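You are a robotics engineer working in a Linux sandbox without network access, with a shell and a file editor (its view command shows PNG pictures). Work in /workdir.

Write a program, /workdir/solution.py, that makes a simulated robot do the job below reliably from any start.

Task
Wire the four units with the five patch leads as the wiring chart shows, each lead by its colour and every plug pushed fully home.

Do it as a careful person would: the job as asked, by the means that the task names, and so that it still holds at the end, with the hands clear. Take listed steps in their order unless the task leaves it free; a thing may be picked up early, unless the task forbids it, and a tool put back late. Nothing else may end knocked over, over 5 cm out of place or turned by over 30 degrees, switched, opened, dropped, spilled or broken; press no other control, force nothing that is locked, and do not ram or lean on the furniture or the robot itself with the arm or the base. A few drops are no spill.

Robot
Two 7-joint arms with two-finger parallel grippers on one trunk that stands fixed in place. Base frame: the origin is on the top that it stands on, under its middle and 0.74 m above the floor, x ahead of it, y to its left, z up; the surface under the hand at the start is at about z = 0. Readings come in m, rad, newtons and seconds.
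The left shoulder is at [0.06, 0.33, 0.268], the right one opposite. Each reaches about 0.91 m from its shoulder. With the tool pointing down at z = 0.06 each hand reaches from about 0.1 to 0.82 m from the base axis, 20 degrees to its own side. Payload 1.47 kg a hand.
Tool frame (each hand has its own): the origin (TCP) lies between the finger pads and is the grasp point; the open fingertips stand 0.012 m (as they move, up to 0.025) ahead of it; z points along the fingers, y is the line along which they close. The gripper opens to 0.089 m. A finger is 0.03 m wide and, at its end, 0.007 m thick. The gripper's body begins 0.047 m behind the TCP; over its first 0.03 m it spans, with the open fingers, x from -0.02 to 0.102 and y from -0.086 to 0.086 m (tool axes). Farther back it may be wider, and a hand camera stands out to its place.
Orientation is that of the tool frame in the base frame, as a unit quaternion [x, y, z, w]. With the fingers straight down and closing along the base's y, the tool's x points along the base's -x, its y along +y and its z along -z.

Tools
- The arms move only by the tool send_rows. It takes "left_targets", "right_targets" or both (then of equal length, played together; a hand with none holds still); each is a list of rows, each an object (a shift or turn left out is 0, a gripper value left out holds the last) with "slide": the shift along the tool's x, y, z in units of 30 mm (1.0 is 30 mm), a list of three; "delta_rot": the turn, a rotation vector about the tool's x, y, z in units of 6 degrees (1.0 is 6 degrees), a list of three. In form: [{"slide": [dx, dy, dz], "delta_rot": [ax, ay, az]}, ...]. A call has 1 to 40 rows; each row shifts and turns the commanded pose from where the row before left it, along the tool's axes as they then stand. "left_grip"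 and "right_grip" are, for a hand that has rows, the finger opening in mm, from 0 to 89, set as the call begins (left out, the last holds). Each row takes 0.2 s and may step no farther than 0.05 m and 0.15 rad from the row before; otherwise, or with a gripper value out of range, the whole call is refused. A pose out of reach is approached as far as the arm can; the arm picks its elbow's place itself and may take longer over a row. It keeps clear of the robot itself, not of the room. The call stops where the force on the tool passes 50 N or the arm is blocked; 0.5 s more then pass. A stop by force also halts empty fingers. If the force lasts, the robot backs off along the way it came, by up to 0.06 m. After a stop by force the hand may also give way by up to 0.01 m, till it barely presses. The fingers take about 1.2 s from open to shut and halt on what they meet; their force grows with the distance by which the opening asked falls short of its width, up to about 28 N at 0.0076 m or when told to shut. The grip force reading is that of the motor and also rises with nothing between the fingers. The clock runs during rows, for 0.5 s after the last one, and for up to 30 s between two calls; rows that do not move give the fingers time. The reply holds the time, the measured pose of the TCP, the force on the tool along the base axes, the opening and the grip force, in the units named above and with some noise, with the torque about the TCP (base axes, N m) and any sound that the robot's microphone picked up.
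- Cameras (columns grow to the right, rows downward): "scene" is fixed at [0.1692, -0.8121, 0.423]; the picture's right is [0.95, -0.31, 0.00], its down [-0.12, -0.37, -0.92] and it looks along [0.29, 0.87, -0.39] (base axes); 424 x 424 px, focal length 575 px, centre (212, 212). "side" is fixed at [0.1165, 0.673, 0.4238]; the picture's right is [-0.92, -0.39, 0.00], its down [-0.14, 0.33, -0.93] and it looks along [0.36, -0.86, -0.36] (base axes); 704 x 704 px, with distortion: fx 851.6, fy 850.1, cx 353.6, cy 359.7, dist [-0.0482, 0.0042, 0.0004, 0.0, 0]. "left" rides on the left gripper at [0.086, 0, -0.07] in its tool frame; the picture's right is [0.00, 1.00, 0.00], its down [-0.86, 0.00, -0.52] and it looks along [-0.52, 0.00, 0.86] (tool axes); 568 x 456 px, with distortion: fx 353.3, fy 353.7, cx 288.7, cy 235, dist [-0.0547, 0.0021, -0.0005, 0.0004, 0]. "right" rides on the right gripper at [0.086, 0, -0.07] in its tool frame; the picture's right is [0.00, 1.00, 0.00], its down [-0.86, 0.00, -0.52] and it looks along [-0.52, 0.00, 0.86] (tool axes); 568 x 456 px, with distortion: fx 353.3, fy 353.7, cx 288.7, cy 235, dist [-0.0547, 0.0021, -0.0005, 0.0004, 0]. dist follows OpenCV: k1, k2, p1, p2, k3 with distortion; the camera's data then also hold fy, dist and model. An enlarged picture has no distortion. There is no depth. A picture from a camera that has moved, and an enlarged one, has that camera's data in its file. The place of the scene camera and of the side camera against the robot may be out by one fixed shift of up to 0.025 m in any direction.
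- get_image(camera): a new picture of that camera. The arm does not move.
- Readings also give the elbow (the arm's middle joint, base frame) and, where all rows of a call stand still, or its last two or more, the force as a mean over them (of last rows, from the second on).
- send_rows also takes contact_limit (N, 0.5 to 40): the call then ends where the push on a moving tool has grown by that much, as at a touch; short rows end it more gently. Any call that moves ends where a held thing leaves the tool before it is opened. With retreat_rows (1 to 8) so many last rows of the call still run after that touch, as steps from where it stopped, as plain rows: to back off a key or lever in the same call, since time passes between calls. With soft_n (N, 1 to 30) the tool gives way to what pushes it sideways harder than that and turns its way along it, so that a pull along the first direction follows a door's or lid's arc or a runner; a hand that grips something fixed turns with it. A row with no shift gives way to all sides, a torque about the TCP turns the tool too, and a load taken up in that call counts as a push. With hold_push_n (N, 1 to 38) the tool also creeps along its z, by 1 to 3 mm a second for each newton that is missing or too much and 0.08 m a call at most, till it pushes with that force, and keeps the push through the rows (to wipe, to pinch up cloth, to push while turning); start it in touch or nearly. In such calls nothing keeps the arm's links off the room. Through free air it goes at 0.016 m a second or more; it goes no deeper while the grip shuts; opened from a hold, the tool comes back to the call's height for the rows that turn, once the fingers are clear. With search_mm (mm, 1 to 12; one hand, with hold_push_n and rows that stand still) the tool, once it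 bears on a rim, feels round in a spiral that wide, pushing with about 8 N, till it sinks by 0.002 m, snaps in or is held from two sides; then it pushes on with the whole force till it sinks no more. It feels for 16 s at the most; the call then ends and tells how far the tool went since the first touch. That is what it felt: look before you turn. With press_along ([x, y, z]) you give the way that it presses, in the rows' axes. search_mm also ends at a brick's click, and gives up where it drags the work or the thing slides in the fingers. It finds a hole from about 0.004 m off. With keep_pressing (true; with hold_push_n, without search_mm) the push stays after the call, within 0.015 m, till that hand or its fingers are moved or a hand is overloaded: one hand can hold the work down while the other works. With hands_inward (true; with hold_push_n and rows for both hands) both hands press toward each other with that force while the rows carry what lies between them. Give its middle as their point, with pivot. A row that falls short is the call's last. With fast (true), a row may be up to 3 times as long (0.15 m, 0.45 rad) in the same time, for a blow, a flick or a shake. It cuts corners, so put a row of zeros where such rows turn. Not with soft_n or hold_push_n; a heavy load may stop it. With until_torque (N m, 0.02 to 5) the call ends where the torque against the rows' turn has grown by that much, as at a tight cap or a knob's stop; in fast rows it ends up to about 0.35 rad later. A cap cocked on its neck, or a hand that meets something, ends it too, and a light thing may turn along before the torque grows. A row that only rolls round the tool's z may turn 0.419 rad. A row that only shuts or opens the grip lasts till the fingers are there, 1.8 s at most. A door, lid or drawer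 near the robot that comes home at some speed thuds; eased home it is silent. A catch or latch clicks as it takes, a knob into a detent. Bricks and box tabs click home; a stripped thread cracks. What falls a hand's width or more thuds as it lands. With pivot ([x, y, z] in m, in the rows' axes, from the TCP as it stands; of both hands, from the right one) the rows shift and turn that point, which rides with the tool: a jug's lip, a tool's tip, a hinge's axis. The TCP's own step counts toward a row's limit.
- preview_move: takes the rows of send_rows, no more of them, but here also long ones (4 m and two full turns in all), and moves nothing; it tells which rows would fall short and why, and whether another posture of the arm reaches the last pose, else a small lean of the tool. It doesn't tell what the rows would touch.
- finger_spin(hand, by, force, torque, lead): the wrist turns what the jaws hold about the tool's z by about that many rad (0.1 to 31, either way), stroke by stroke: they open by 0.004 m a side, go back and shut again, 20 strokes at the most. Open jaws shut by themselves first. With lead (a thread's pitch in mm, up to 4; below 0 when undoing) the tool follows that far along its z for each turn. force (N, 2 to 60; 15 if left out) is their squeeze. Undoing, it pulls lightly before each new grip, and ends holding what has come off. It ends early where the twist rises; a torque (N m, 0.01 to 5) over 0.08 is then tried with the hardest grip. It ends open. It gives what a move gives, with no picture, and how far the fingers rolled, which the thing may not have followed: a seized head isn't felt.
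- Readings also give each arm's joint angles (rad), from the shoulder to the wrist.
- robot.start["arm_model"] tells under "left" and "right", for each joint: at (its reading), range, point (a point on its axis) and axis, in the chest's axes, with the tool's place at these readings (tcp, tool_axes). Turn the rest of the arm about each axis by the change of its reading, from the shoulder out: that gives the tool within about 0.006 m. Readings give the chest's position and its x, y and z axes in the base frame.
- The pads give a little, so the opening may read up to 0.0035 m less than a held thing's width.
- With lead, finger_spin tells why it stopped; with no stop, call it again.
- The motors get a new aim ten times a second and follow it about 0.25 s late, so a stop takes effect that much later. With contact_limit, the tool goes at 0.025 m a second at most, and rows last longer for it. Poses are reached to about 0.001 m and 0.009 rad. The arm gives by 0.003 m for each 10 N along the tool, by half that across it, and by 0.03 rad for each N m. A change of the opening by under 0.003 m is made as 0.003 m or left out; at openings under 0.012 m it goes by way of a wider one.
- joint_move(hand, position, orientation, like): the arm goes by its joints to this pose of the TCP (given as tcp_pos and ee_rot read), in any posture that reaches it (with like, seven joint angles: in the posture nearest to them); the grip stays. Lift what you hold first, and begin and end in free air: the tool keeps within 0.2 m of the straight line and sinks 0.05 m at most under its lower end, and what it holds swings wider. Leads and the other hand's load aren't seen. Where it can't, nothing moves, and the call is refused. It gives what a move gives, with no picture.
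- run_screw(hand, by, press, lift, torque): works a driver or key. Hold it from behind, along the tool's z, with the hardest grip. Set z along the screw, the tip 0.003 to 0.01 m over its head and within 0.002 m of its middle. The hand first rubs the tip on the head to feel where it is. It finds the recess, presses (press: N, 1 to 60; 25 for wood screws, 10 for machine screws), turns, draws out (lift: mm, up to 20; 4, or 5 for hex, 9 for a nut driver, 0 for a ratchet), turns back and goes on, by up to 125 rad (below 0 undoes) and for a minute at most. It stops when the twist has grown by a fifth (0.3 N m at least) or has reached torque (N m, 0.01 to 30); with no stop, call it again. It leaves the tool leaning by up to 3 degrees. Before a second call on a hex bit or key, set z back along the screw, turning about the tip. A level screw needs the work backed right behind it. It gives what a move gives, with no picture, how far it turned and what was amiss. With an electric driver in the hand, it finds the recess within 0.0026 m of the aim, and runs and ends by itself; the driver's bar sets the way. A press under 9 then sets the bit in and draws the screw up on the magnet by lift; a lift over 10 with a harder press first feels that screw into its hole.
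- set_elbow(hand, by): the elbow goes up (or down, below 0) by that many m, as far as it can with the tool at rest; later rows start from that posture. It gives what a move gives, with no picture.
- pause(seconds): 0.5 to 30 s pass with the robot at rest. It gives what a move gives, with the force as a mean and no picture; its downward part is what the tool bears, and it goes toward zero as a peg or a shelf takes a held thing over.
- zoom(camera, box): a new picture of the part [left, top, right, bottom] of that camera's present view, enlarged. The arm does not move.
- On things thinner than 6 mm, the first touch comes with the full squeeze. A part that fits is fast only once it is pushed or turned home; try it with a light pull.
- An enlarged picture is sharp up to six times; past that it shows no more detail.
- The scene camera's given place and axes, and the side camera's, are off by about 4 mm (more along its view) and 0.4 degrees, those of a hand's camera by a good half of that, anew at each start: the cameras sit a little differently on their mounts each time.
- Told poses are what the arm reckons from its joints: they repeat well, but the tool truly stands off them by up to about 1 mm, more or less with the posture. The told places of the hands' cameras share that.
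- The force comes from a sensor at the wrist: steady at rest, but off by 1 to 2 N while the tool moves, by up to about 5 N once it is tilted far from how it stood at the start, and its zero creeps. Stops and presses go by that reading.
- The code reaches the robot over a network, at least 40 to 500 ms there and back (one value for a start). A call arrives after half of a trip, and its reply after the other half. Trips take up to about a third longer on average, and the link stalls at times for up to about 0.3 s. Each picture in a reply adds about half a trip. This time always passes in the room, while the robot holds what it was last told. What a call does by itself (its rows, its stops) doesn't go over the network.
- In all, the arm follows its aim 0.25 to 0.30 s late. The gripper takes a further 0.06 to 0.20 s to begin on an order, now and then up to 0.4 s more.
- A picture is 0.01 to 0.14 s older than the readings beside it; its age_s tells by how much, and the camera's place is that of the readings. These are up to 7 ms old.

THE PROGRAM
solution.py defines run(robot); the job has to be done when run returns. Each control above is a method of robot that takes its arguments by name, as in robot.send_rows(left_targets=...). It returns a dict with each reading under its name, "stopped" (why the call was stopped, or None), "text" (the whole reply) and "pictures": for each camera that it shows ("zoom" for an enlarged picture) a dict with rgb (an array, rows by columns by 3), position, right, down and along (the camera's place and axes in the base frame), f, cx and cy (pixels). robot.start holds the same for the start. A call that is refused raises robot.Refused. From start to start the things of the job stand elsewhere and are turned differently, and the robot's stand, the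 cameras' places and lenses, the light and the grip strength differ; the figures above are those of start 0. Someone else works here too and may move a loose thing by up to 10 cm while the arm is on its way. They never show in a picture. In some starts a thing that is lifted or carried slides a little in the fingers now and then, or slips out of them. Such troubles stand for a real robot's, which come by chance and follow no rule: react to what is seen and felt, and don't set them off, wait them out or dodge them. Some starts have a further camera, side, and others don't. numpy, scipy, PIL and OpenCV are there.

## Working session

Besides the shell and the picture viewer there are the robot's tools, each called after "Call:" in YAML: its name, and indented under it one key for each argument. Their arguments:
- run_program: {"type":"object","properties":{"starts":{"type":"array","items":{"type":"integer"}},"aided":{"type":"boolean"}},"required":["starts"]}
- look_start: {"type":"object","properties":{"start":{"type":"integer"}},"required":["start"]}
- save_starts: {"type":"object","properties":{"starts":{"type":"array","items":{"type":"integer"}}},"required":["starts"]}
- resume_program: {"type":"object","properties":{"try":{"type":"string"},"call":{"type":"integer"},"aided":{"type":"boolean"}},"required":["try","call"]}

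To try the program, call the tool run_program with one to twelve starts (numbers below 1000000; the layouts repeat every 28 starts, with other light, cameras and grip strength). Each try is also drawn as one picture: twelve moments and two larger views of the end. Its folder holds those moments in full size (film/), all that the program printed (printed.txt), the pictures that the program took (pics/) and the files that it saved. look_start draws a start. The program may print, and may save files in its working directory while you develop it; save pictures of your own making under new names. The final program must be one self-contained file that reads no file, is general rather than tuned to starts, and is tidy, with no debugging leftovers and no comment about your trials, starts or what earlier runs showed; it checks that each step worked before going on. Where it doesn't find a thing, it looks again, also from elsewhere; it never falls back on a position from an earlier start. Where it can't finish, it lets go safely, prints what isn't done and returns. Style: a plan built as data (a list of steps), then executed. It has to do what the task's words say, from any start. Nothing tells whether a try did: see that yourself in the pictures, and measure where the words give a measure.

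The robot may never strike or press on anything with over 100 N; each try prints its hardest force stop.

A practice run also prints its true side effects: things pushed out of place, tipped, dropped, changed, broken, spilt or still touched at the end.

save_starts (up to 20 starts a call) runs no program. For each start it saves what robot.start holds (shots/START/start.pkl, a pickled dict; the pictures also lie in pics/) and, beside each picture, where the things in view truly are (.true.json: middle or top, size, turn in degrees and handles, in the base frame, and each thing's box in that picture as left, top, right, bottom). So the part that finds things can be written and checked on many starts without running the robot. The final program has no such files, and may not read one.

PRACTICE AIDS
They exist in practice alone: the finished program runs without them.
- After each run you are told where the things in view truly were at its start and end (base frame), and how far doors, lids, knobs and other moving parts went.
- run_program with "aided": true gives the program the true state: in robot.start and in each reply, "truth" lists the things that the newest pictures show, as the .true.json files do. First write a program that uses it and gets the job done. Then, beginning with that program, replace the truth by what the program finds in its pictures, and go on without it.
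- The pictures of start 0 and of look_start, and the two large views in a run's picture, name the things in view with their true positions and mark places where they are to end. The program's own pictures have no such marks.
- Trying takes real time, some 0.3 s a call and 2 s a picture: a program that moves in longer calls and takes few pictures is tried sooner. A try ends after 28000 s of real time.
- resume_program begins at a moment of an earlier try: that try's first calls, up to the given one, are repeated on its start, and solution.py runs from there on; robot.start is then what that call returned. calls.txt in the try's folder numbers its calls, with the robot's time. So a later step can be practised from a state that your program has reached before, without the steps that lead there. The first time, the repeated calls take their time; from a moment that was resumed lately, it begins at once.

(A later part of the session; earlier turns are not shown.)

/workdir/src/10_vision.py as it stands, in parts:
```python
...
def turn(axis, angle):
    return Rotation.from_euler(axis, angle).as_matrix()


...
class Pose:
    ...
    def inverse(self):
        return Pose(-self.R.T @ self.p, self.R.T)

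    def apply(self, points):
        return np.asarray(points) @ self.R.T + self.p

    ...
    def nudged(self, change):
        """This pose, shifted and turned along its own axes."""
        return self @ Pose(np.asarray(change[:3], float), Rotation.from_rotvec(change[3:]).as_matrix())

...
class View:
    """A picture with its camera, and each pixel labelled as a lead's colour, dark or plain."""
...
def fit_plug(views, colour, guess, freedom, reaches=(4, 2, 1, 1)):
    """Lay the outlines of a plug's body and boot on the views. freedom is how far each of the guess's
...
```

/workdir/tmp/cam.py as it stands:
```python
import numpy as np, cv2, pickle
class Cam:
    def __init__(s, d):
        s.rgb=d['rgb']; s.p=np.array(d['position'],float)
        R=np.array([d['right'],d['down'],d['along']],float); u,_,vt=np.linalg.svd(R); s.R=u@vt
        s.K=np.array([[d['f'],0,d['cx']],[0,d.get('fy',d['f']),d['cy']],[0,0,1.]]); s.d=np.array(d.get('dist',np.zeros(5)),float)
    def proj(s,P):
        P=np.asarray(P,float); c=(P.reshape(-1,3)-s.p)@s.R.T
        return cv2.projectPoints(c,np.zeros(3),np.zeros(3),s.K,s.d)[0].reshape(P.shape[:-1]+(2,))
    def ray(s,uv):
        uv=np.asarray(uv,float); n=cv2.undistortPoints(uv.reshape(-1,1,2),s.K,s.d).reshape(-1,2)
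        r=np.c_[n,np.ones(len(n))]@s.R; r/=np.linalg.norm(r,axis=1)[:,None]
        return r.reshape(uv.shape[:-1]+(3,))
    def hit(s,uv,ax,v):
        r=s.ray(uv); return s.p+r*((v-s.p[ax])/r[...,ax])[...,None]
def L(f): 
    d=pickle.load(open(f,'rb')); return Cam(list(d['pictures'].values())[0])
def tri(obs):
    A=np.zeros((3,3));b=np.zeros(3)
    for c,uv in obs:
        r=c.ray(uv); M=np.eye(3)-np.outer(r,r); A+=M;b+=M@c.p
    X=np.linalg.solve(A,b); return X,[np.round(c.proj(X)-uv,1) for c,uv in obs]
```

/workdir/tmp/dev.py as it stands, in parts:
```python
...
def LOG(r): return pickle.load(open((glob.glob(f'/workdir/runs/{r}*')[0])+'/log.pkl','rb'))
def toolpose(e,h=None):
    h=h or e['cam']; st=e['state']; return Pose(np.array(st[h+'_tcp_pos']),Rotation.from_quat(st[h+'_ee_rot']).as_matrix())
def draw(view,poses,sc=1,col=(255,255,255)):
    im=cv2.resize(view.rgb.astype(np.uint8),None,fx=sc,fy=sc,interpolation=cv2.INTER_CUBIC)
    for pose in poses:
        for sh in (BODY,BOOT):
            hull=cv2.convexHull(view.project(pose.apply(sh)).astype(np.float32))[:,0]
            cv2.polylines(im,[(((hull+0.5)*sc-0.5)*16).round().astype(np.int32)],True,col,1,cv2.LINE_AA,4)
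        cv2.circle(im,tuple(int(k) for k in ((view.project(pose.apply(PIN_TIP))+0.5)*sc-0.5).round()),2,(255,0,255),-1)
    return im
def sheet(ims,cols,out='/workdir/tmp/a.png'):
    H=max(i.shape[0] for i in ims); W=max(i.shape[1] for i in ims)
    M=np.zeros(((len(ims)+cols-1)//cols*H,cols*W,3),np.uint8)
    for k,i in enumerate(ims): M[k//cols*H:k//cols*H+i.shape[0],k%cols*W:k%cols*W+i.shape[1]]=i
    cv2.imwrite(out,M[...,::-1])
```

View /workdir/tmp/a.png

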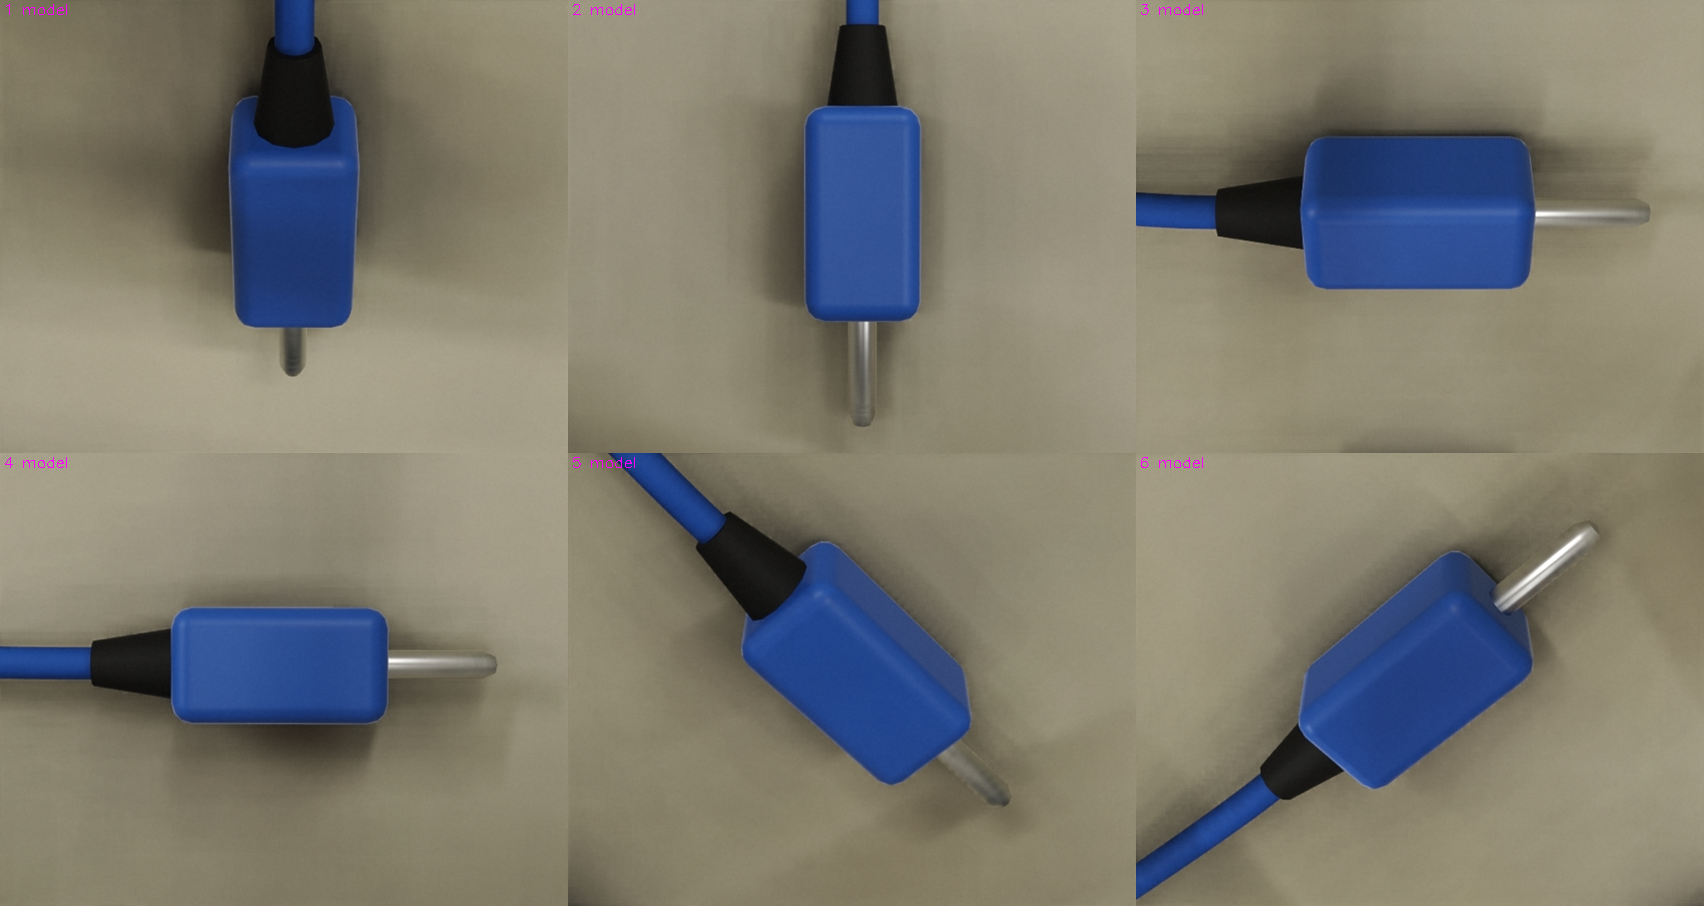

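```bash
cd /workdir && ls -la . src tmp runs && cat base.py && cat src/10_vision.py
```

```text
.:
total 44
drwxr-xr-x  8 agent agent 4096 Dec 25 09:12 .
drwxr-xr-x 22 root  root  4096 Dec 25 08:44 ..
-rw-r--r--  1 agent agent 2720 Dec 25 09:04 base.py
drwxr-xr-x  2 agent agent 4096 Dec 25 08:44 pics
drwxr-xr-x  8 agent agent 4096 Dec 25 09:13 runs
drwxr-xr-x 30 agent agent 4096 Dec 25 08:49 shots
-rw-r--r--  1 agent agent 5083 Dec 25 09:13 solution.py
drwxr-xr-x  2 agent agent 4096 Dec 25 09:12 src
drwxr-xr-x  3 agent agent 4096 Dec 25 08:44 start0
drwxr-xr-x  2 agent agent 4096 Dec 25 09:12 tmp

runs:
total 32
drwxr-xr-x 8 agent agent 4096 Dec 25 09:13 .
drwxr-xr-x 8 agent agent 4096 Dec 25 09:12 ..
drwxr-xr-x 4 agent agent 4096 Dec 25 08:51 003_start0
drwxr-xr-x 4 agent agent 4096 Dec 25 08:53 004_start0
drwxr-xr-x 4 agent agent 4096 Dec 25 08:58 005_start0
drwxr-xr-x 4 agent agent 4096 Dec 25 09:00 006_start0
drwxr-xr-x 4 agent agent 4096 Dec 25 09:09 007_start0
drwxr-xr-x 4 agent agent 4096 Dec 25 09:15 008_start0

src:
total 20
drwxr-xr-x 2 agent agent  4096 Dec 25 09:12 .
drwxr-xr-x 8 agent agent  4096 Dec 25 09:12 ..
-rw-r--r-- 1 agent agent 10781 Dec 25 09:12 10_vision.py

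tmp:
total 10336
drwxr-xr-x 2 agent agent    4096 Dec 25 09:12 .
drwxr-xr-x 8 agent agent    4096 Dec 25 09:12 ..
-rw-r--r-- 1 agent agent 1538531 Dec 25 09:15 a.png
-rw-r--r-- 1 agent agent    1158 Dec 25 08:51 cam.py
-rw-r--r-- 1 agent agent    1522 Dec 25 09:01 col.py
-rw-r--r-- 1 agent agent    1240 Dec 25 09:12 dev.py
-rw-r--r-- 1 agent agent    1053 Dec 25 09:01 fing.py
-rw-r--r-- 1 agent agent    2264 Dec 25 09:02 fing2.py
-rw-r--r-- 1 agent agent    1784 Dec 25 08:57 kin.py
-rw-r--r-- 1 agent agent     996 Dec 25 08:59 kin2.py
-rw-r--r-- 1 agent agent     605 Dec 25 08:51 m.py
-rw-r--r-- 1 agent agent     741 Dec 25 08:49 mont.py
-rw-r--r-- 1 agent agent    1599 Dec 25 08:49 mont2.py
-rw-r--r-- 1 agent agent 2186719 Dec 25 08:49 scene0.png
-rw-r--r-- 1 agent agent 2154265 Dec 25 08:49 scene14.png
-rw-r--r-- 1 agent agent 2357980 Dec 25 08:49 scene21.png
-rw-r--r-- 1 agent agent 2214304 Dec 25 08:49 scene7.png
-rw-r--r-- 1 agent agent     753 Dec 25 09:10 show.py
-rw-r--r-- 1 agent agent    1040 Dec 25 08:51 t1.py
-rw-r--r-- 1 agent agent     810 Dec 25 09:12 t2.py
-rw-r--r-- 1 agent agent   61825 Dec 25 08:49 top.png
import numpy as np, pickle, time
from scipy.spatial.transform import Rotation as Rot

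def tool_rot(yaw=0.0, tilt=0.0):
    down = np.diag([-1.0, 1.0, -1.0])
    return Rot.from_euler('z', yaw).as_matrix() @ Rot.from_euler('y', -tilt).as_matrix() @ down
def TR(yaw=0,tilt=0): return tool_rot(np.radians(yaw),np.radians(tilt))
LIKE=[-1.8,1.45,2.3,2.6,-0.85,1.8,-2.15]
class Bot:
    def __init__(s, robot):
        s.r = robot; s.last = robot.start; s.n = 0
        s.cmd={h:s.pose(h) for h in ('left','right')}
        s.log=[]
    def pose(s, h):
        return np.array(s.last[h+'_tcp_pos']), Rot.from_quat(s.last[h+'_ee_rot']).as_matrix()
    def count(s,h,p1,R1,step,turn=0.12):
        p0, R0 = s.cmd[h]
        rv = Rot.from_matrix(R0.T @ R1).as_rotvec()
        return int(max(1, np.ceil(np.linalg.norm(p1-p0)/step), np.ceil(np.linalg.norm(rv)/turn)))
    def rows(s, h, p1, R1, n):
        p0, R0 = s.cmd[h]
        rv = Rot.from_matrix(R0.T @ R1).as_rotvec()
        out = []
        for i in range(n):
            R = R0 @ Rot.from_rotvec(rv*i/n).as_matrix()
            out.append({'slide': (R.T @ (p1-p0)/n/0.03).tolist(), 'delta_rot': (rv/n/np.radians(6)).tolist()})
        return out
    def go(s, goals, grip=None, step=0.04, quiet=False, **kw):
        goals={h:(np.array(p,float),R) for h,(p,R) in goals.items()}
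        n=max(s.count(h,p,R,step) for h,(p,R) in goals.items())
        a = {h+'_targets': s.rows(h, p, R, n) for h,(p,R) in goals.items()}
        if grip is not None: a.update({h+'_grip':grip for h in goals})
        t=time.time()
        s.last = s.r.send_rows(**a, **kw)
        for h,(p,R) in goals.items():
            q, Q = s.pose(h)
            s.cmd[h]=(p,R) if not s.last['stopped'] else (q,Q)
            if not quiet or s.last['stopped']: print('go', h, np.round(p,4), 'err', np.round((q-p)*1000,1), np.round(np.degrees(Rot.from_matrix(Q@R.T).as_rotvec()),2), s.last['stopped'], 'w', s.last[h+'_width'], 't', s.last['time_s'], np.round(s.last[h+'_joint angles'],2))
        return s.last
    def posture(s,h,p,R):
        s.last=s.r.joint_move(hand=h,position=list(p),orientation=Rot.from_matrix(R).as_quat().tolist(),like=LIKE)
        print('jm',h,s.last['stopped'],s.last[h+'_tcp_pos'],s.last[h+'_joint angles'],s.last['time_s'])
        s.cmd[h]=(np.array(p,float),R)
    def pic(s, cam, name, box=None):
        rep = s.r.get_image(camera=cam) if box is None else s.r.zoom(camera=cam, box=list(box))
        d=list(rep['pictures'].values())[0]
        s.log.append(dict(name=name,cam=cam,pic=d,truth=rep.get('truth'),state={k:v for k,v in s.last.items() if k not in('pictures','truth','text')}))
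        return rep
    def dump(s): pickle.dump(s.log,open('log.pkl','wb'))
"""Wire the four units with the five patch leads as the wiring chart shows."""
import itertools
from collections import Counter
from dataclasses import dataclass

import cv2
import numpy as np
from scipy.ndimage import map_coordinates
from scipy.optimize import least_squares
from scipy.spatial.transform import Rotation

MM = 1e-3
UP = np.array([0.0, 0.0, 1.0])
SIDE = {"left": 1, "right": -1}

# The leads: hues in degrees, and a plug in its own frame (origin in the middle of the body, x along the pin).
HUES = {"red": (-14, 10), "orange": (15, 36), "yellow": (44, 66), "green": (115, 160), "blue": (205, 240)}
COLOURS = list(HUES)
DARK = len(COLOURS)
PLAIN = DARK + 1
BODY_HALF = np.array([12.0, 7.0, 7.0]) * MM
BODY_ROUND = 1.6 * MM
PIN_LENGTH = 14 * MM
BOOT_LENGTH = 9 * MM
BOOT_RADII = (4.3 * MM, 2.6 * MM)
CORD_RADIUS = 2 * MM

# The units.
SOCKET_HEIGHT = 36 * MM
RING_RADIUS = 2.45 * MM
UNIT_HEIGHT = 58 * MM
UNIT_DEPTH = 75 * MM
UNIT_MARGIN = 28 * MM

# The gripper, in the tool frame.
CAMERA_MOUNT = np.array([0.0854, 0.0, -0.0696])
FINGER_HALF = 15 * MM
OPEN_TIP = 12 * MM
SHUT_TIP = 24.8 * MM


class Trouble(Exception):
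    """A step did not work."""


def unit(v):
    return v / np.linalg.norm(v, axis=-1, keepdims=True)


def wrap(angle):
    return (angle + np.pi) % (2 * np.pi) - np.pi


def turn(axis, angle):
    return Rotation.from_euler(axis, angle).as_matrix()


def grid(*axes):
    return np.stack(np.meshgrid(*axes, indexing="ij"), -1).reshape(-1, len(axes))


@dataclass
class Pose:
    p: np.ndarray
    R: np.ndarray

    def __matmul__(self, other):
        return Pose(self.p + self.R @ other.p, self.R @ other.R)

    def inverse(self):
        return Pose(-self.R.T @ self.p, self.R.T)

    def apply(self, points):
        return np.asarray(points) @ self.R.T + self.p

    def shifted(self, shift):
        return Pose(self.p + shift, self.R)

    def nudged(self, change):
        """This pose, shifted and turned along its own axes."""
        return self @ Pose(np.asarray(change[:3], float), Rotation.from_rotvec(change[3:]).as_matrix())

    def gap(self, other):
        """The shift and the turn, in base axes, that lead to the other pose."""
        return other.p - self.p, Rotation.from_matrix(other.R @ self.R.T).as_rotvec()

    @property
    def yaw(self):
        return np.arctan2(-self.R[0, 1], self.R[1, 1])


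def tool_pose(p, yaw=0.0, tilt=0.0):
    """The tool pointing down with its camera behind it, headed along yaw, its fingers tilted forward by tilt."""
    return Pose(np.array(p, float), turn("z", yaw) @ turn("y", np.pi - tilt))


# ---------------------------------------------------------------- pictures

class View:
    """A picture with its camera, and each pixel labelled as a lead's colour, dark or plain."""

    def __init__(self, picture, position, white=None):
        self.p = np.asarray(position, float)
        u, _, vt = np.linalg.svd(np.array([picture[k] for k in ("right", "down", "along")], float))
        self.R = u @ vt
        self.f = np.array([picture["f"], picture.get("fy", picture["f"])], float)
        self.centre = np.array([picture["cx"], picture["cy"]], float)
        self.dist = np.array(picture.get("dist", np.zeros(5)), float)
        self.rgb = cv2.GaussianBlur(picture["rgb"].astype(np.float32), (0, 0), 0.6)
        self.white = table_colour(self.rgb) if white is None else white
        self.balanced = (self.rgb / self.white).astype(np.float32)
        hue, saturation, value = cv2.split(cv2.cvtColor(self.balanced, cv2.COLOR_RGB2HSV))
        hue = (hue + 60) % 360 - 60
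        self.labels = np.where(value < 0.42, DARK, PLAIN).astype(np.uint8)
        for index, (low, high) in enumerate(HUES.values()):
            self.labels[(hue > low) & (hue < high) & (saturation > 0.42) & (value * saturation > 0.2)] = index

    def project(self, points):
        local = (np.asarray(points) - self.p) @ self.R.T
        xy = np.clip(local[..., :2] / np.maximum(local[..., 2:], 1e-3), -1.5, 1.5)
        x, y = xy[..., 0], xy[..., 1]
        k1, k2, p1, p2, k3 = self.dist
        r2 = x * x + y * y
        radial = 1 + r2 * (k1 + r2 * (k2 + r2 * k3))
        bent = np.stack([x * radial + 2 * p1 * x * y + p2 * (r2 + 2 * x * x),
                         y * radial + p1 * (r2 + 2 * y * y) + 2 * p2 * x * y], -1)
        return bent * self.f + self.centre

    def rays(self, pixels):
        matrix = np.array([[self.f[0], 0, self.centre[0]], [0, self.f[1], self.centre[1]], [0, 0, 1]])
        xy = cv2.undistortPoints(np.asarray(pixels, float).reshape(-1, 1, 2), matrix, self.dist)[:, 0]
        return unit(np.c_[xy, np.ones(len(xy))] @ self.R)

    def at_height(self, pixels, z):
        rays = self.rays(pixels)
        return self.p + rays * (z - self.p[2]) / np.minimum(rays[:, 2:], -1e-3)

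    def scale(self, point):
        """Pixels per metre at that point."""
        return self.f[0] / max((point - self.p) @ self.R[2], 0.01)

    def lookup(self, image, pixels, outside):
        u, v = np.rint(pixels[..., 0]).astype(int), np.rint(pixels[..., 1]).astype(int)
        height, width = image.shape
        inside = (u >= 0) & (u < width) & (v >= 0) & (v < height)
        return np.where(inside, image[np.clip(v, 0, height - 1), np.clip(u, 0, width - 1)], outside)

    def label_at(self, points):
        """The labels at these points of the room; -1 outside the picture."""
        return self.lookup(self.labels.astype(np.int8), self.project(points), -1)


def sample(image, pixels):
    return map_coordinates(image, [pixels[..., 1], pixels[..., 0]], order=1, mode="nearest")


def table_colour(rgb):
    pixels = rgb.reshape(-1, 3)[::7]
    high, low = pixels.max(1), pixels.min(1)
    pale = (high - low < 0.36 * high) & (high > 0.5 * np.percentile(high, 95))
    return np.median(pixels[pale] if pale.any() else pixels, axis=0) + 1e-3


# ---------------------------------------------------------------- plugs

def body_points():
    around = unit(grid(*[np.linspace(0, 1, 4)] * 3)[1:])
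    corner = BODY_HALF - BODY_ROUND + BODY_ROUND * np.unique(around.round(6), axis=0)
    return np.vstack([corner * signs for signs in itertools.product((-1, 1), repeat=3)])


def ring_points(x, radius, count=16):
    angle = np.arange(count) * 2 * np.pi / count
    return np.c_[np.full(count, x), radius * np.cos(angle), radius * np.sin(angle)]


BODY = body_points()
BOOT = np.vstack([ring_points(-BODY_HALF[0], BOOT_RADII[0]), ring_points(-BODY_HALF[0] - BOOT_LENGTH, BOOT_RADII[1])])
PIN_TIP = np.array([BODY_HALF[0] + PIN_LENGTH, 0, 0])


def outline(view, pose, shape, count):
    """Points of a convex shape on its outline in the view, with the outward normals in the picture."""
    pixels = view.project(pose.apply(shape))
    start = cv2.convexHull(pixels.astype(np.float32), returnPoints=False)[:, 0]
    end = np.roll(start, -1)
    edges = pixels[end] - pixels[start]
    lengths = np.linalg.norm(edges, axis=1) + 1e-9
    along = (np.arange(count) + 0.5) / count * lengths.sum()
    k = np.searchsorted(np.cumsum(lengths), along)
    part = (1 - (np.cumsum(lengths)[k] - along) / lengths[k])[:, None]
    points = shape[start[k]] * (1 - part) + shape[end[k]] * part
    normals = edges[k][:, ::-1] * [1, -1] / lengths[k][:, None]
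    outward = ((pixels[start[k]] - pixels.mean(0)) * normals).sum(1) > 0
    return points, np.where(outward[:, None], normals, -normals)


def covered(view, pose, shape, pixels, margin):
    hull = cv2.convexHull(view.project(pose.apply(shape)).astype(np.float32))
    return np.array([cv2.pointPolygonTest(hull, (float(u), float(v)), True) > -margin for u, v in pixels])


def match_edges(view, pose, shape, label, others, reach, count):
    """Where the outline of a shape truly lies: the nearest step, along each normal, from its label to any other."""
    points, normals = outline(view, pose, shape, count)
    pixels = view.project(pose.apply(points))
    scale = view.scale(pose.p)
    free = ~covered(view, pose, others, pixels, 0.3 * MM * scale)
    points, normals, pixels = points[free], normals[free], pixels[free]
    step = max(0.25, 0.04 * MM * scale)
    rim = int(max(1.5, 0.7 * MM * scale) / step)
    half = int(reach * scale / step) + rim
    offsets = np.arange(-half, half + 1) * step
    lines = pixels[:, None] + offsets[:, None] * normals[:, None]
    seen = view.lookup(view.labels.astype(np.int8), lines, -1)
    total = np.cumsum(np.where(seen == label, 1.0, np.where(seen < 0, 0.5, 0.0)), axis=1)
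    contrast = (2 * total[:, rim:-rim] - total[:, :-2 * rim] - total[:, 2 * rim:]) / rim
    best = np.argmax(contrast - 0.3 * abs(offsets[rim:-rim]) / (reach * scale), axis=1)
    rows = np.arange(len(best))
    found = contrast[rows, best] > 0.7
    around = lines[rows[:, None], best[:, None] + np.arange(2 * rim + 1)]
    colours = np.stack([sample(view.balanced[..., c], around) for c in range(3)], -1)
    change = colours[:, -1:] - colours[:, :1]
    share = ((colours - colours[:, :1]) * change).sum(2) / ((change * change).sum(2) + 1e-6)
    middle = offsets[best] + step * ((1 - np.clip(share, 0, 1)).sum(1) - 0.5)
    edges = pixels + middle[:, None] * normals
    return points[found], normals[found], edges[found], found.mean() if len(found) else 0.0


def fit_plug(views, colour, guess, freedom, reaches=(4, 2, 1, 1)):
    """Lay the outlines of a plug's body and boot on the views. freedom is how far each of the guess's
    six coordinates may be out. Returns the pose and the share of the body's outline that agrees with it."""
    freedom = np.asarray(freedom, float)
    change = np.zeros(6)
    agreement = 0.0
    for reach in reaches:
        pose = guess.nudged(change * freedom)
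        matches, shares = [], []
        for view in views:
            *body, share = match_edges(view, pose, BODY, COLOURS.index(colour), BOOT, reach * MM, 90)
            *boot, _ = match_edges(view, pose, BOOT, DARK, BODY * 0.9, reach * MM, 30)
            matches.append((view, body, boot))
            shares.append(share)

        def misses(x, parts=(0, 1)):
            trial = guess.nudged(x * freedom)
            return [((view.project(trial.apply(points)) - edges) * normals).sum(1) / view.scale(pose.p)
                    for view, *both in matches for points, normals, edges in (both[k] for k in parts)]

        def residuals(x):
            miss = np.concatenate(misses(x)) / (0.15 * reach * MM)
            return np.r_[np.sign(miss) * np.sqrt(np.log1p(miss ** 2)), x]

        change = least_squares(residuals, change, max_nfev=15, diff_step=None).x
        agreement = np.mean([share * np.mean(abs(miss) < 0.7 * MM) if len(miss) else 0.0
                             for share, miss in zip(shares, misses(change, (0,)))])
    return guess.nudged(change * freedom), agreement
```

```bash
cd /workdir && cat tmp/dev.py tmp/show.py tmp/fing2.py tmp/t2.py; cat solution.py | tail -80
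```

```text
import sys,glob,pickle,os
src=''.join(open(f).read() for f in sorted(glob.glob('/workdir/src/[1-8]*.py')))
exec(src)
np.set_printoptions(precision=2,suppress=True,linewidth=170)
def LOG(r): return pickle.load(open((glob.glob(f'/workdir/runs/{r}*')[0])+'/log.pkl','rb'))
def toolpose(e,h=None):
    h=h or e['cam']; st=e['state']; return Pose(np.array(st[h+'_tcp_pos']),Rotation.from_quat(st[h+'_ee_rot']).as_matrix())
def draw(view,poses,sc=1,col=(255,255,255)):
    im=cv2.resize(view.rgb.astype(np.uint8),None,fx=sc,fy=sc,interpolation=cv2.INTER_CUBIC)
    for pose in poses:
        for sh in (BODY,BOOT):
            hull=cv2.convexHull(view.project(pose.apply(sh)).astype(np.float32))[:,0]
            cv2.polylines(im,[(((hull+0.5)*sc-0.5)*16).round().astype(np.int32)],True,col,1,cv2.LINE_AA,4)
        cv2.circle(im,tuple(int(k) for k in ((view.project(pose.apply(PIN_TIP))+0.5)*sc-0.5).round()),2,(255,0,255),-1)
    return im
def sheet(ims,cols,out='/workdir/tmp/a.png'):
    H=max(i.shape[0] for i in ims); W=max(i.shape[1] for i in ims)
    M=np.zeros(((len(ims)+cols-1)//cols*H,cols*W,3),np.uint8)
    for k,i in enumerate(ims): M[k//cols*H:k//cols*H+i.shape[0],k%cols*W:k%cols*W+i.shape[1]]=i
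    cv2.imwrite(out,M[...,::-1])
import sys,pickle,cv2,numpy as np
log=pickle.load(open(sys.argv[1]+'/log.pkl','rb')); names=sys.argv[2].split(','); cols=int(sys.argv[3]); sc=float(sys.argv[4])
lo,hi=(int(sys.argv[5]),int(sys.argv[6])) if len(sys.argv)>5 else (0,10**6)
ims=[]
for i,e in enumerate(log):
    if (e['name'] in names or names==['all']) and lo<=i<=hi:
        im=cv2.resize(e['pic']['rgb'][...,::-1],None,fx=sc,fy=sc,interpolation=cv2.INTER_AREA).copy(); cv2.putText(im,f"{i} {e['name']}",(3,14),0,0.5,(255,0,255),1); ims.append(im)
H=max(i.shape[0] for i in ims); W=max(i.shape[1] for i in ims)
M=np.zeros(((len(ims)+cols-1)//cols*H,cols*W,3),np.uint8)
for k,i in enumerate(ims): M[k//cols*H:k//cols*H+i.shape[0],k%cols*W:k%cols*W+i.shape[1]]=i
cv2.imwrite('tmp/a.png',M)
import sys; sys.path.insert(0,'tmp'); sys.path.insert(0,'.')
from cam import *
from base import *
from scipy.ndimage import map_coordinates, gaussian_filter1d
from scipy.optimize import least_squares
def edges(c,w,G):
    a,zp,xt,zt=G
    P=[];N=[]
    for s in (-1,1):
        y=s*w/2
        for x in np.linspace(-0.009,0.010,12): P.append([x,y,zp]);N.append([0,0,1])
        for z in np.linspace(-0.018,0.006,16): P.append([-a,y,z]);N.append([-1,0,0])
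        for k in np.linspace(0.0034,0.0056,6): P.append([xt,y+s*k,zt]);N.append([0.7,0,0.7])
    return np.array(P),np.array(N,float)
def fit(c,w,G):
    P,N=edges(c,w,G); g=c.rgb.astype(float).mean(2); p0=c.p.copy(); x=np.zeros(3)
    T=np.zeros_like(P); 
    for i,n in enumerate(N): T[i]=[1,0,0] if n[2]==1 else ([0,0,1] if n[0]==-1 else [0,1,0])
    for rad in (16,6,3):
        c.p=p0+x; uv=c.proj(P); t=c.proj(P+T*1e-3)-uv; n=np.c_[-t[:,1],t[:,0]]; n/=np.linalg.norm(n,axis=1)[:,None]
        n*=np.sign(((c.proj(P+N*1e-3)-uv)*n).sum(1))[:,None]
        s=np.arange(-rad-3,rad+3.01,0.25); q=uv[:,None]+s[None,:,None]*n[:,None]
        pr=map_coordinates(g,[q[...,1],q[...,0]],order=1); d=gaussian_filter1d(np.log(pr+40),3,axis=1,order=1)
        d=gaussian_filter1d(pr,3,axis=1,order=1)*(np.maximum.accumulate(pr,1)[:, np.maximum(np.arange(len(s))-10,0)]<60)
        k=d[:,12:-12].argmax(1)+12; ok=d[np.arange(len(k)),k]>2
        E=q[np.arange(len(k)),k]
        def f(x): c.p=p0+x; return (((c.proj(P)-E)*n).sum(1))[ok]
        r=least_squares(f,x,loss='cauchy',f_scale=0.5,x_scale=1e-3); x=r.x
    return x,np.median(abs(r.fun)),ok.sum()
if __name__=='__main__':
  for G in ([0.015,0.012,0.015,0.012],):
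    X=[];TT=[]
    for s in range(28):
        d=pickle.load(open(f'shots/{s}/start.pkl','rb'))
        for h in ('left','right'):
            c=Cam(d['pictures'][h]); R=Rot.from_quat(d[h+'_ee_rot']).as_matrix()
            c.p=R.T@(c.p-d[h+'_tcp_pos']); c.R=c.R@R
            TT.append(np.r_[c.p*1000,c.R[2]*1000,c.R[0,0]*1000]); 
            x,e,n=fit(c,d[h+'_width'],G); X.append(np.r_[x*1000,e,n])
    X=np.array(X); TT=np.array(TT)
    print(X[:14].round(2)); print('mean',X.mean(0).round(2),'std',X.std(0).round(2),'max',abs(X).max(0)); print('told',TT.mean(0).round(2),TT.std(0).round(2))
exec(open('/workdir/tmp/dev.py').read())
log=LOG('007')
OFF={'left':np.array([0.73,-1.21,-0.92])*MM,'right':np.array([0.58,-0.6,-1.54])*MM}
ims=[]
for i,col in ((4,'red'),(5,'red'),(18,'orange'),(19,'orange'),(25,'orange'),(26,'orange'),(60,'yellow'),(61,'yellow')):
    e=log[i]; T=toolpose(e)
    white=View(log[i-2 if e['name']=='shut' else i-3]['pic'],np.zeros(3)).white
    v=View(e['pic'],T.apply(CAMERA_MOUNT+OFF[e['cam']]),white)
    g=Pose(np.array([-0.006,0,0.0225]),turn('y',np.pi))
    for fr in ([.005,.001,.0001,.002,.002,.002],[.005,.001,.005,.02,.3,.02]):
        P,a=fit_plug([v],col,T@g,fr,(6,4,2,1,1)); Q=T.inverse()@P
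        print(i,e['name'],'tcp z',T.p[2],Q.p*1000,np.degrees(Rotation.from_matrix(g.R.T@Q.R).as_rotvec()),round(a,2))
    ims.append(draw(v,[P])[:480,50:520])
sheet(ims,4)
    def pose(s, h):
        return np.array(s.last[h+'_tcp_pos']), Rot.from_quat(s.last[h+'_ee_rot']).as_matrix()
    def count(s,h,p1,R1,step,turn=0.12):
        p0, R0 = s.cmd[h]
        rv = Rot.from_matrix(R0.T @ R1).as_rotvec()
        return int(max(1, np.ceil(np.linalg.norm(p1-p0)/step), np.ceil(np.linalg.norm(rv)/turn)))
    def rows(s, h, p1, R1, n):
        p0, R0 = s.cmd[h]
        rv = Rot.from_matrix(R0.T @ R1).as_rotvec()
        out = []
        for i in range(n):
            R = R0 @ Rot.from_rotvec(rv*i/n).as_matrix()
            out.append({'slide': (R.T @ (p1-p0)/n/0.03).tolist(), 'delta_rot': (rv/n/np.radians(6)).tolist()})
        return out
    def go(s, goals, grip=None, step=0.04, quiet=False, **kw):
        goals={h:(np.array(p,float),R) for h,(p,R) in goals.items()}
        n=max(s.count(h,p,R,step) for h,(p,R) in goals.items())
        a = {h+'_targets': s.rows(h, p, R, n) for h,(p,R) in goals.items()}
        if grip is not None: a.update({h+'_grip':grip for h in goals})
        t=time.time()
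        s.last = s.r.send_rows(**a, **kw)
        for h,(p,R) in goals.items():
            q, Q = s.pose(h)
            s.cmd[h]=(p,R) if not s.last['stopped'] else (q,Q)
            if not quiet or s.last['stopped']: print('go', h, np.round(p,4), 'err', np.round((q-p)*1000,1), np.round(np.degrees(Rot.from_matrix(Q@R.T).as_rotvec()),2), s.last['stopped'], 'w', s.last[h+'_width'], 't', s.last['time_s'], np.round(s.last[h+'_joint angles'],2))
        return s.last
    def posture(s,h,p,R):
        s.last=s.r.joint_move(hand=h,position=list(p),orientation=Rot.from_matrix(R).as_quat().tolist(),like=LIKE)
        print('jm',h,s.last['stopped'],s.last[h+'_tcp_pos'],s.last[h+'_joint angles'],s.last['time_s'])
        s.cmd[h]=(np.array(p,float),R)
    def pic(s, cam, name, box=None):
        rep = s.r.get_image(camera=cam) if box is None else s.r.zoom(camera=cam, box=list(box))
        d=list(rep['pictures'].values())[0]
        s.log.append(dict(name=name,cam=cam,pic=d,truth=rep.get('truth'),state={k:v for k,v in s.last.items() if k not in('pictures','truth','text')}))
        return rep
    def dump(s): pickle.dump(s.log,open('log.pkl','wb'))

def run(robot):
    b = Bot(robot)
    PARK={'left':([0.30,0.30,0.25],TR()),'right':([0.30,-0.30,0.25],TR())}
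    b.go(PARK,quiet=True)
    for h in PARK: b.posture(h,*PARK[h])
    h='right'
    b.pic(h,'white')
    c=np.array([0.3716,-0.2626,0.007])
    for yaw,tilt,dist in ((13,10,0.14),(13,-28,0.15),(-77,12,0.14),(-77,-28,0.15),(-30,0,0.14),(-120,0,0.14)):
        R=TR(yaw,tilt); along=R@[-0.5168,0,0.856]
        b.go({h:(c-along*dist-R@[0.0854,0,-0.0696],R)},quiet=True)
        b.last=robot.pause(seconds=0.5)
        b.pic(h,'model',[209,170,369,300])
    b.go({h:PARK[h]},quiet=True)
    h='left'
    def brief(r): 
        q,Q=b.pose(h); p,R=b.cmd[h]
        print('  cmd x %.1f'%(p[0]*1000),'at',np.round(q*1000,1),'err',np.round((q-p)*1000,1),np.round(np.degrees(Rot.from_matrix(Q@R.T).as_rotvec()),1),r[h+'_ft_force'],r[h+'_moment'],r.get('heard'),(r['stopped'] or '')[:30])
    for cen,yaw,y,dy,dz in (([0.403,0.054,0],-14,0.064,0,0),([0.419,0.118,0],-14,0.108,0.0012,-0.001)):
        b.go({h:([0.36,0.1,0.12],TR())},grip=24,quiet=True)
        T=[t for t in b.pic(h,'white')['truth'] if t['name']=='orange patch plug' and np.linalg.norm(np.array(t['centre'])-cen)<0.02][0]
        yaw=np.radians(T['yaw']+90); d=np.array([np.cos(yaw),np.sin(yaw),0]); g=np.array(T['centre'])*[1,1,0]-0.0075*d; R=tool_rot(yaw)
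        b.go({h:(g+[0,0,0.06],R)},quiet=True)
        b.go({h:(g+[0,0,0.0275],R)},step=0.015)
        b.last=robot.send_rows(**{h+'_targets':[{}],h+'_grip':0})
        z=b.pose(h)[0][2]+0.029
        b.pic(h,'shut',[214,235,364,385])
        b.go({h:(g+[0,0,0.07],R)},step=0.015,quiet=True)
        b.go({h:([0.42,y+dy,z+dz],TR())},step=0.015)
        b.last=robot.pause(seconds=0.5); brief(b.last)
        b.pic(h,'pre',[204,250,374,420])
        for x in np.arange(0.426,0.46,0.0015):
            b.go({h:([x,y+dy,z+dz],TR())},quiet=True); brief(b.last)
            if b.last[h+'_ft_force'][0]<-26: break
        b.pic(h,'in',[204,250,374,420])
        for k in range(12):
            x-=0.002
            b.go({h:([x,y+dy,z+dz],TR())},quiet=True); brief(b.last)
            if b.last[h+'_ft_force'][0]>5: break
        b.go({h:([x+0.002,y+dy,z+dz],TR())},quiet=True); brief(b.last)
        b.last=robot.send_rows(**{h+'_targets':[{}],h+'_grip':24})
        b.go({h:(b.cmd[h][0]+[0,0,0.05],TR())},step=0.015,quiet=True)
    b.dump()
```

```bash
cd /workdir && cat > tmp/t3.py <<'E'
exec(open('/workdir/tmp/dev.py').read())
log=LOG('008')
for i,e in enumerate(log): print(i,e['name'],e['cam'],e['pic']['rgb'].shape)
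print([t for t in log[1]['truth'] if 'blue' in t['name']])
OFF={'left':np.array([0.73,-1.21,-0.92])*MM,'right':np.array([0.58,-0.6,-1.54])*MM}
white=View(log[0]['pic'],np.zeros(3)).white
views=[View(e['pic'],toolpose(e).apply(CAMERA_MOUNT+OFF['right']),white) for e in log[1:7]]
T=[t for t in log[1]['truth'] if t['name']=='blue patch plug' and abs(t['centre'][1]+0.2626)<0.01][0]
yaw=np.radians(T['yaw']+90)
g=Pose(np.array(T['centre']),turn('z',yaw)).nudged([-0.002,0,0,0,0,0])
ims=[]
for v in views:
    P,a=fit_plug([v],'blue',g,[.004,.004,.0001,.002,.002,.1]); print((g.inverse()@P).p*1000,np.degrees(P.yaw-g.yaw),a)
    ims.append(draw(v,[P]))
sheet(ims,3)
E
python3 tmp/t3.py
```

```text
0 white right (456, 568, 3)
1 model right (453, 568, 3)
2 model right (453, 568, 3)
3 model right (453, 568, 3)
4 model right (453, 568, 3)
5 model right (453, 568, 3)
6 model right (453, 568, 3)
7 white left (456, 568, 3)
8 shut left (453, 568, 3)
9 pre left (453, 568, 3)
10 in left (453, 568, 3)
11 white left (456, 568, 3)
12 shut left (453, 568, 3)
13 pre left (453, 568, 3)
14 in left (453, 568, 3)
[{'name': 'blue patch lead', 'centre': [0.27, -0.319, 0.003], 'corners': [[0.201, -0.311, 0.002], [0.211, -0.357, 0.002], [0.365, -0.332, 0.007], [0.351, -0.267, 0.007]], 'top_z': 0.007}, {'name': 'blue patch plug', 'centre': [0.374, -0.262, 0.007], 'size': [0.014, 0.014, 0.047], 'yaw': -77.0, 'tilt': 90, 'foot_top_z': [0.0, 0.014]}, {'name': 'blue patch plug', 'centre': [0.389, -0.326, 0.007], 'size': [0.014, 0.014, 0.047], 'yaw': -77.0, 'tilt': 90, 'foot_top_z': [0.0, 0.014]}]
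[-2.4   0.4  -0.09] -1.1810292149629587 0.9875
[-1.66  0.64 -0.05] -0.9799781895434053 0.9493670886075949
[-0.94  1.1  -0.04] -0.7142179136598225 0.5555555555555556
[-0.1   1.54 -0.05] 0.8196064488628646 0.9493670886075949
[-1.69  0.62  0.02] 0.16595409962630103 0.7
[-0.67  0.82 -0.02] -1.7212093496851586 0.8641975308641975
```

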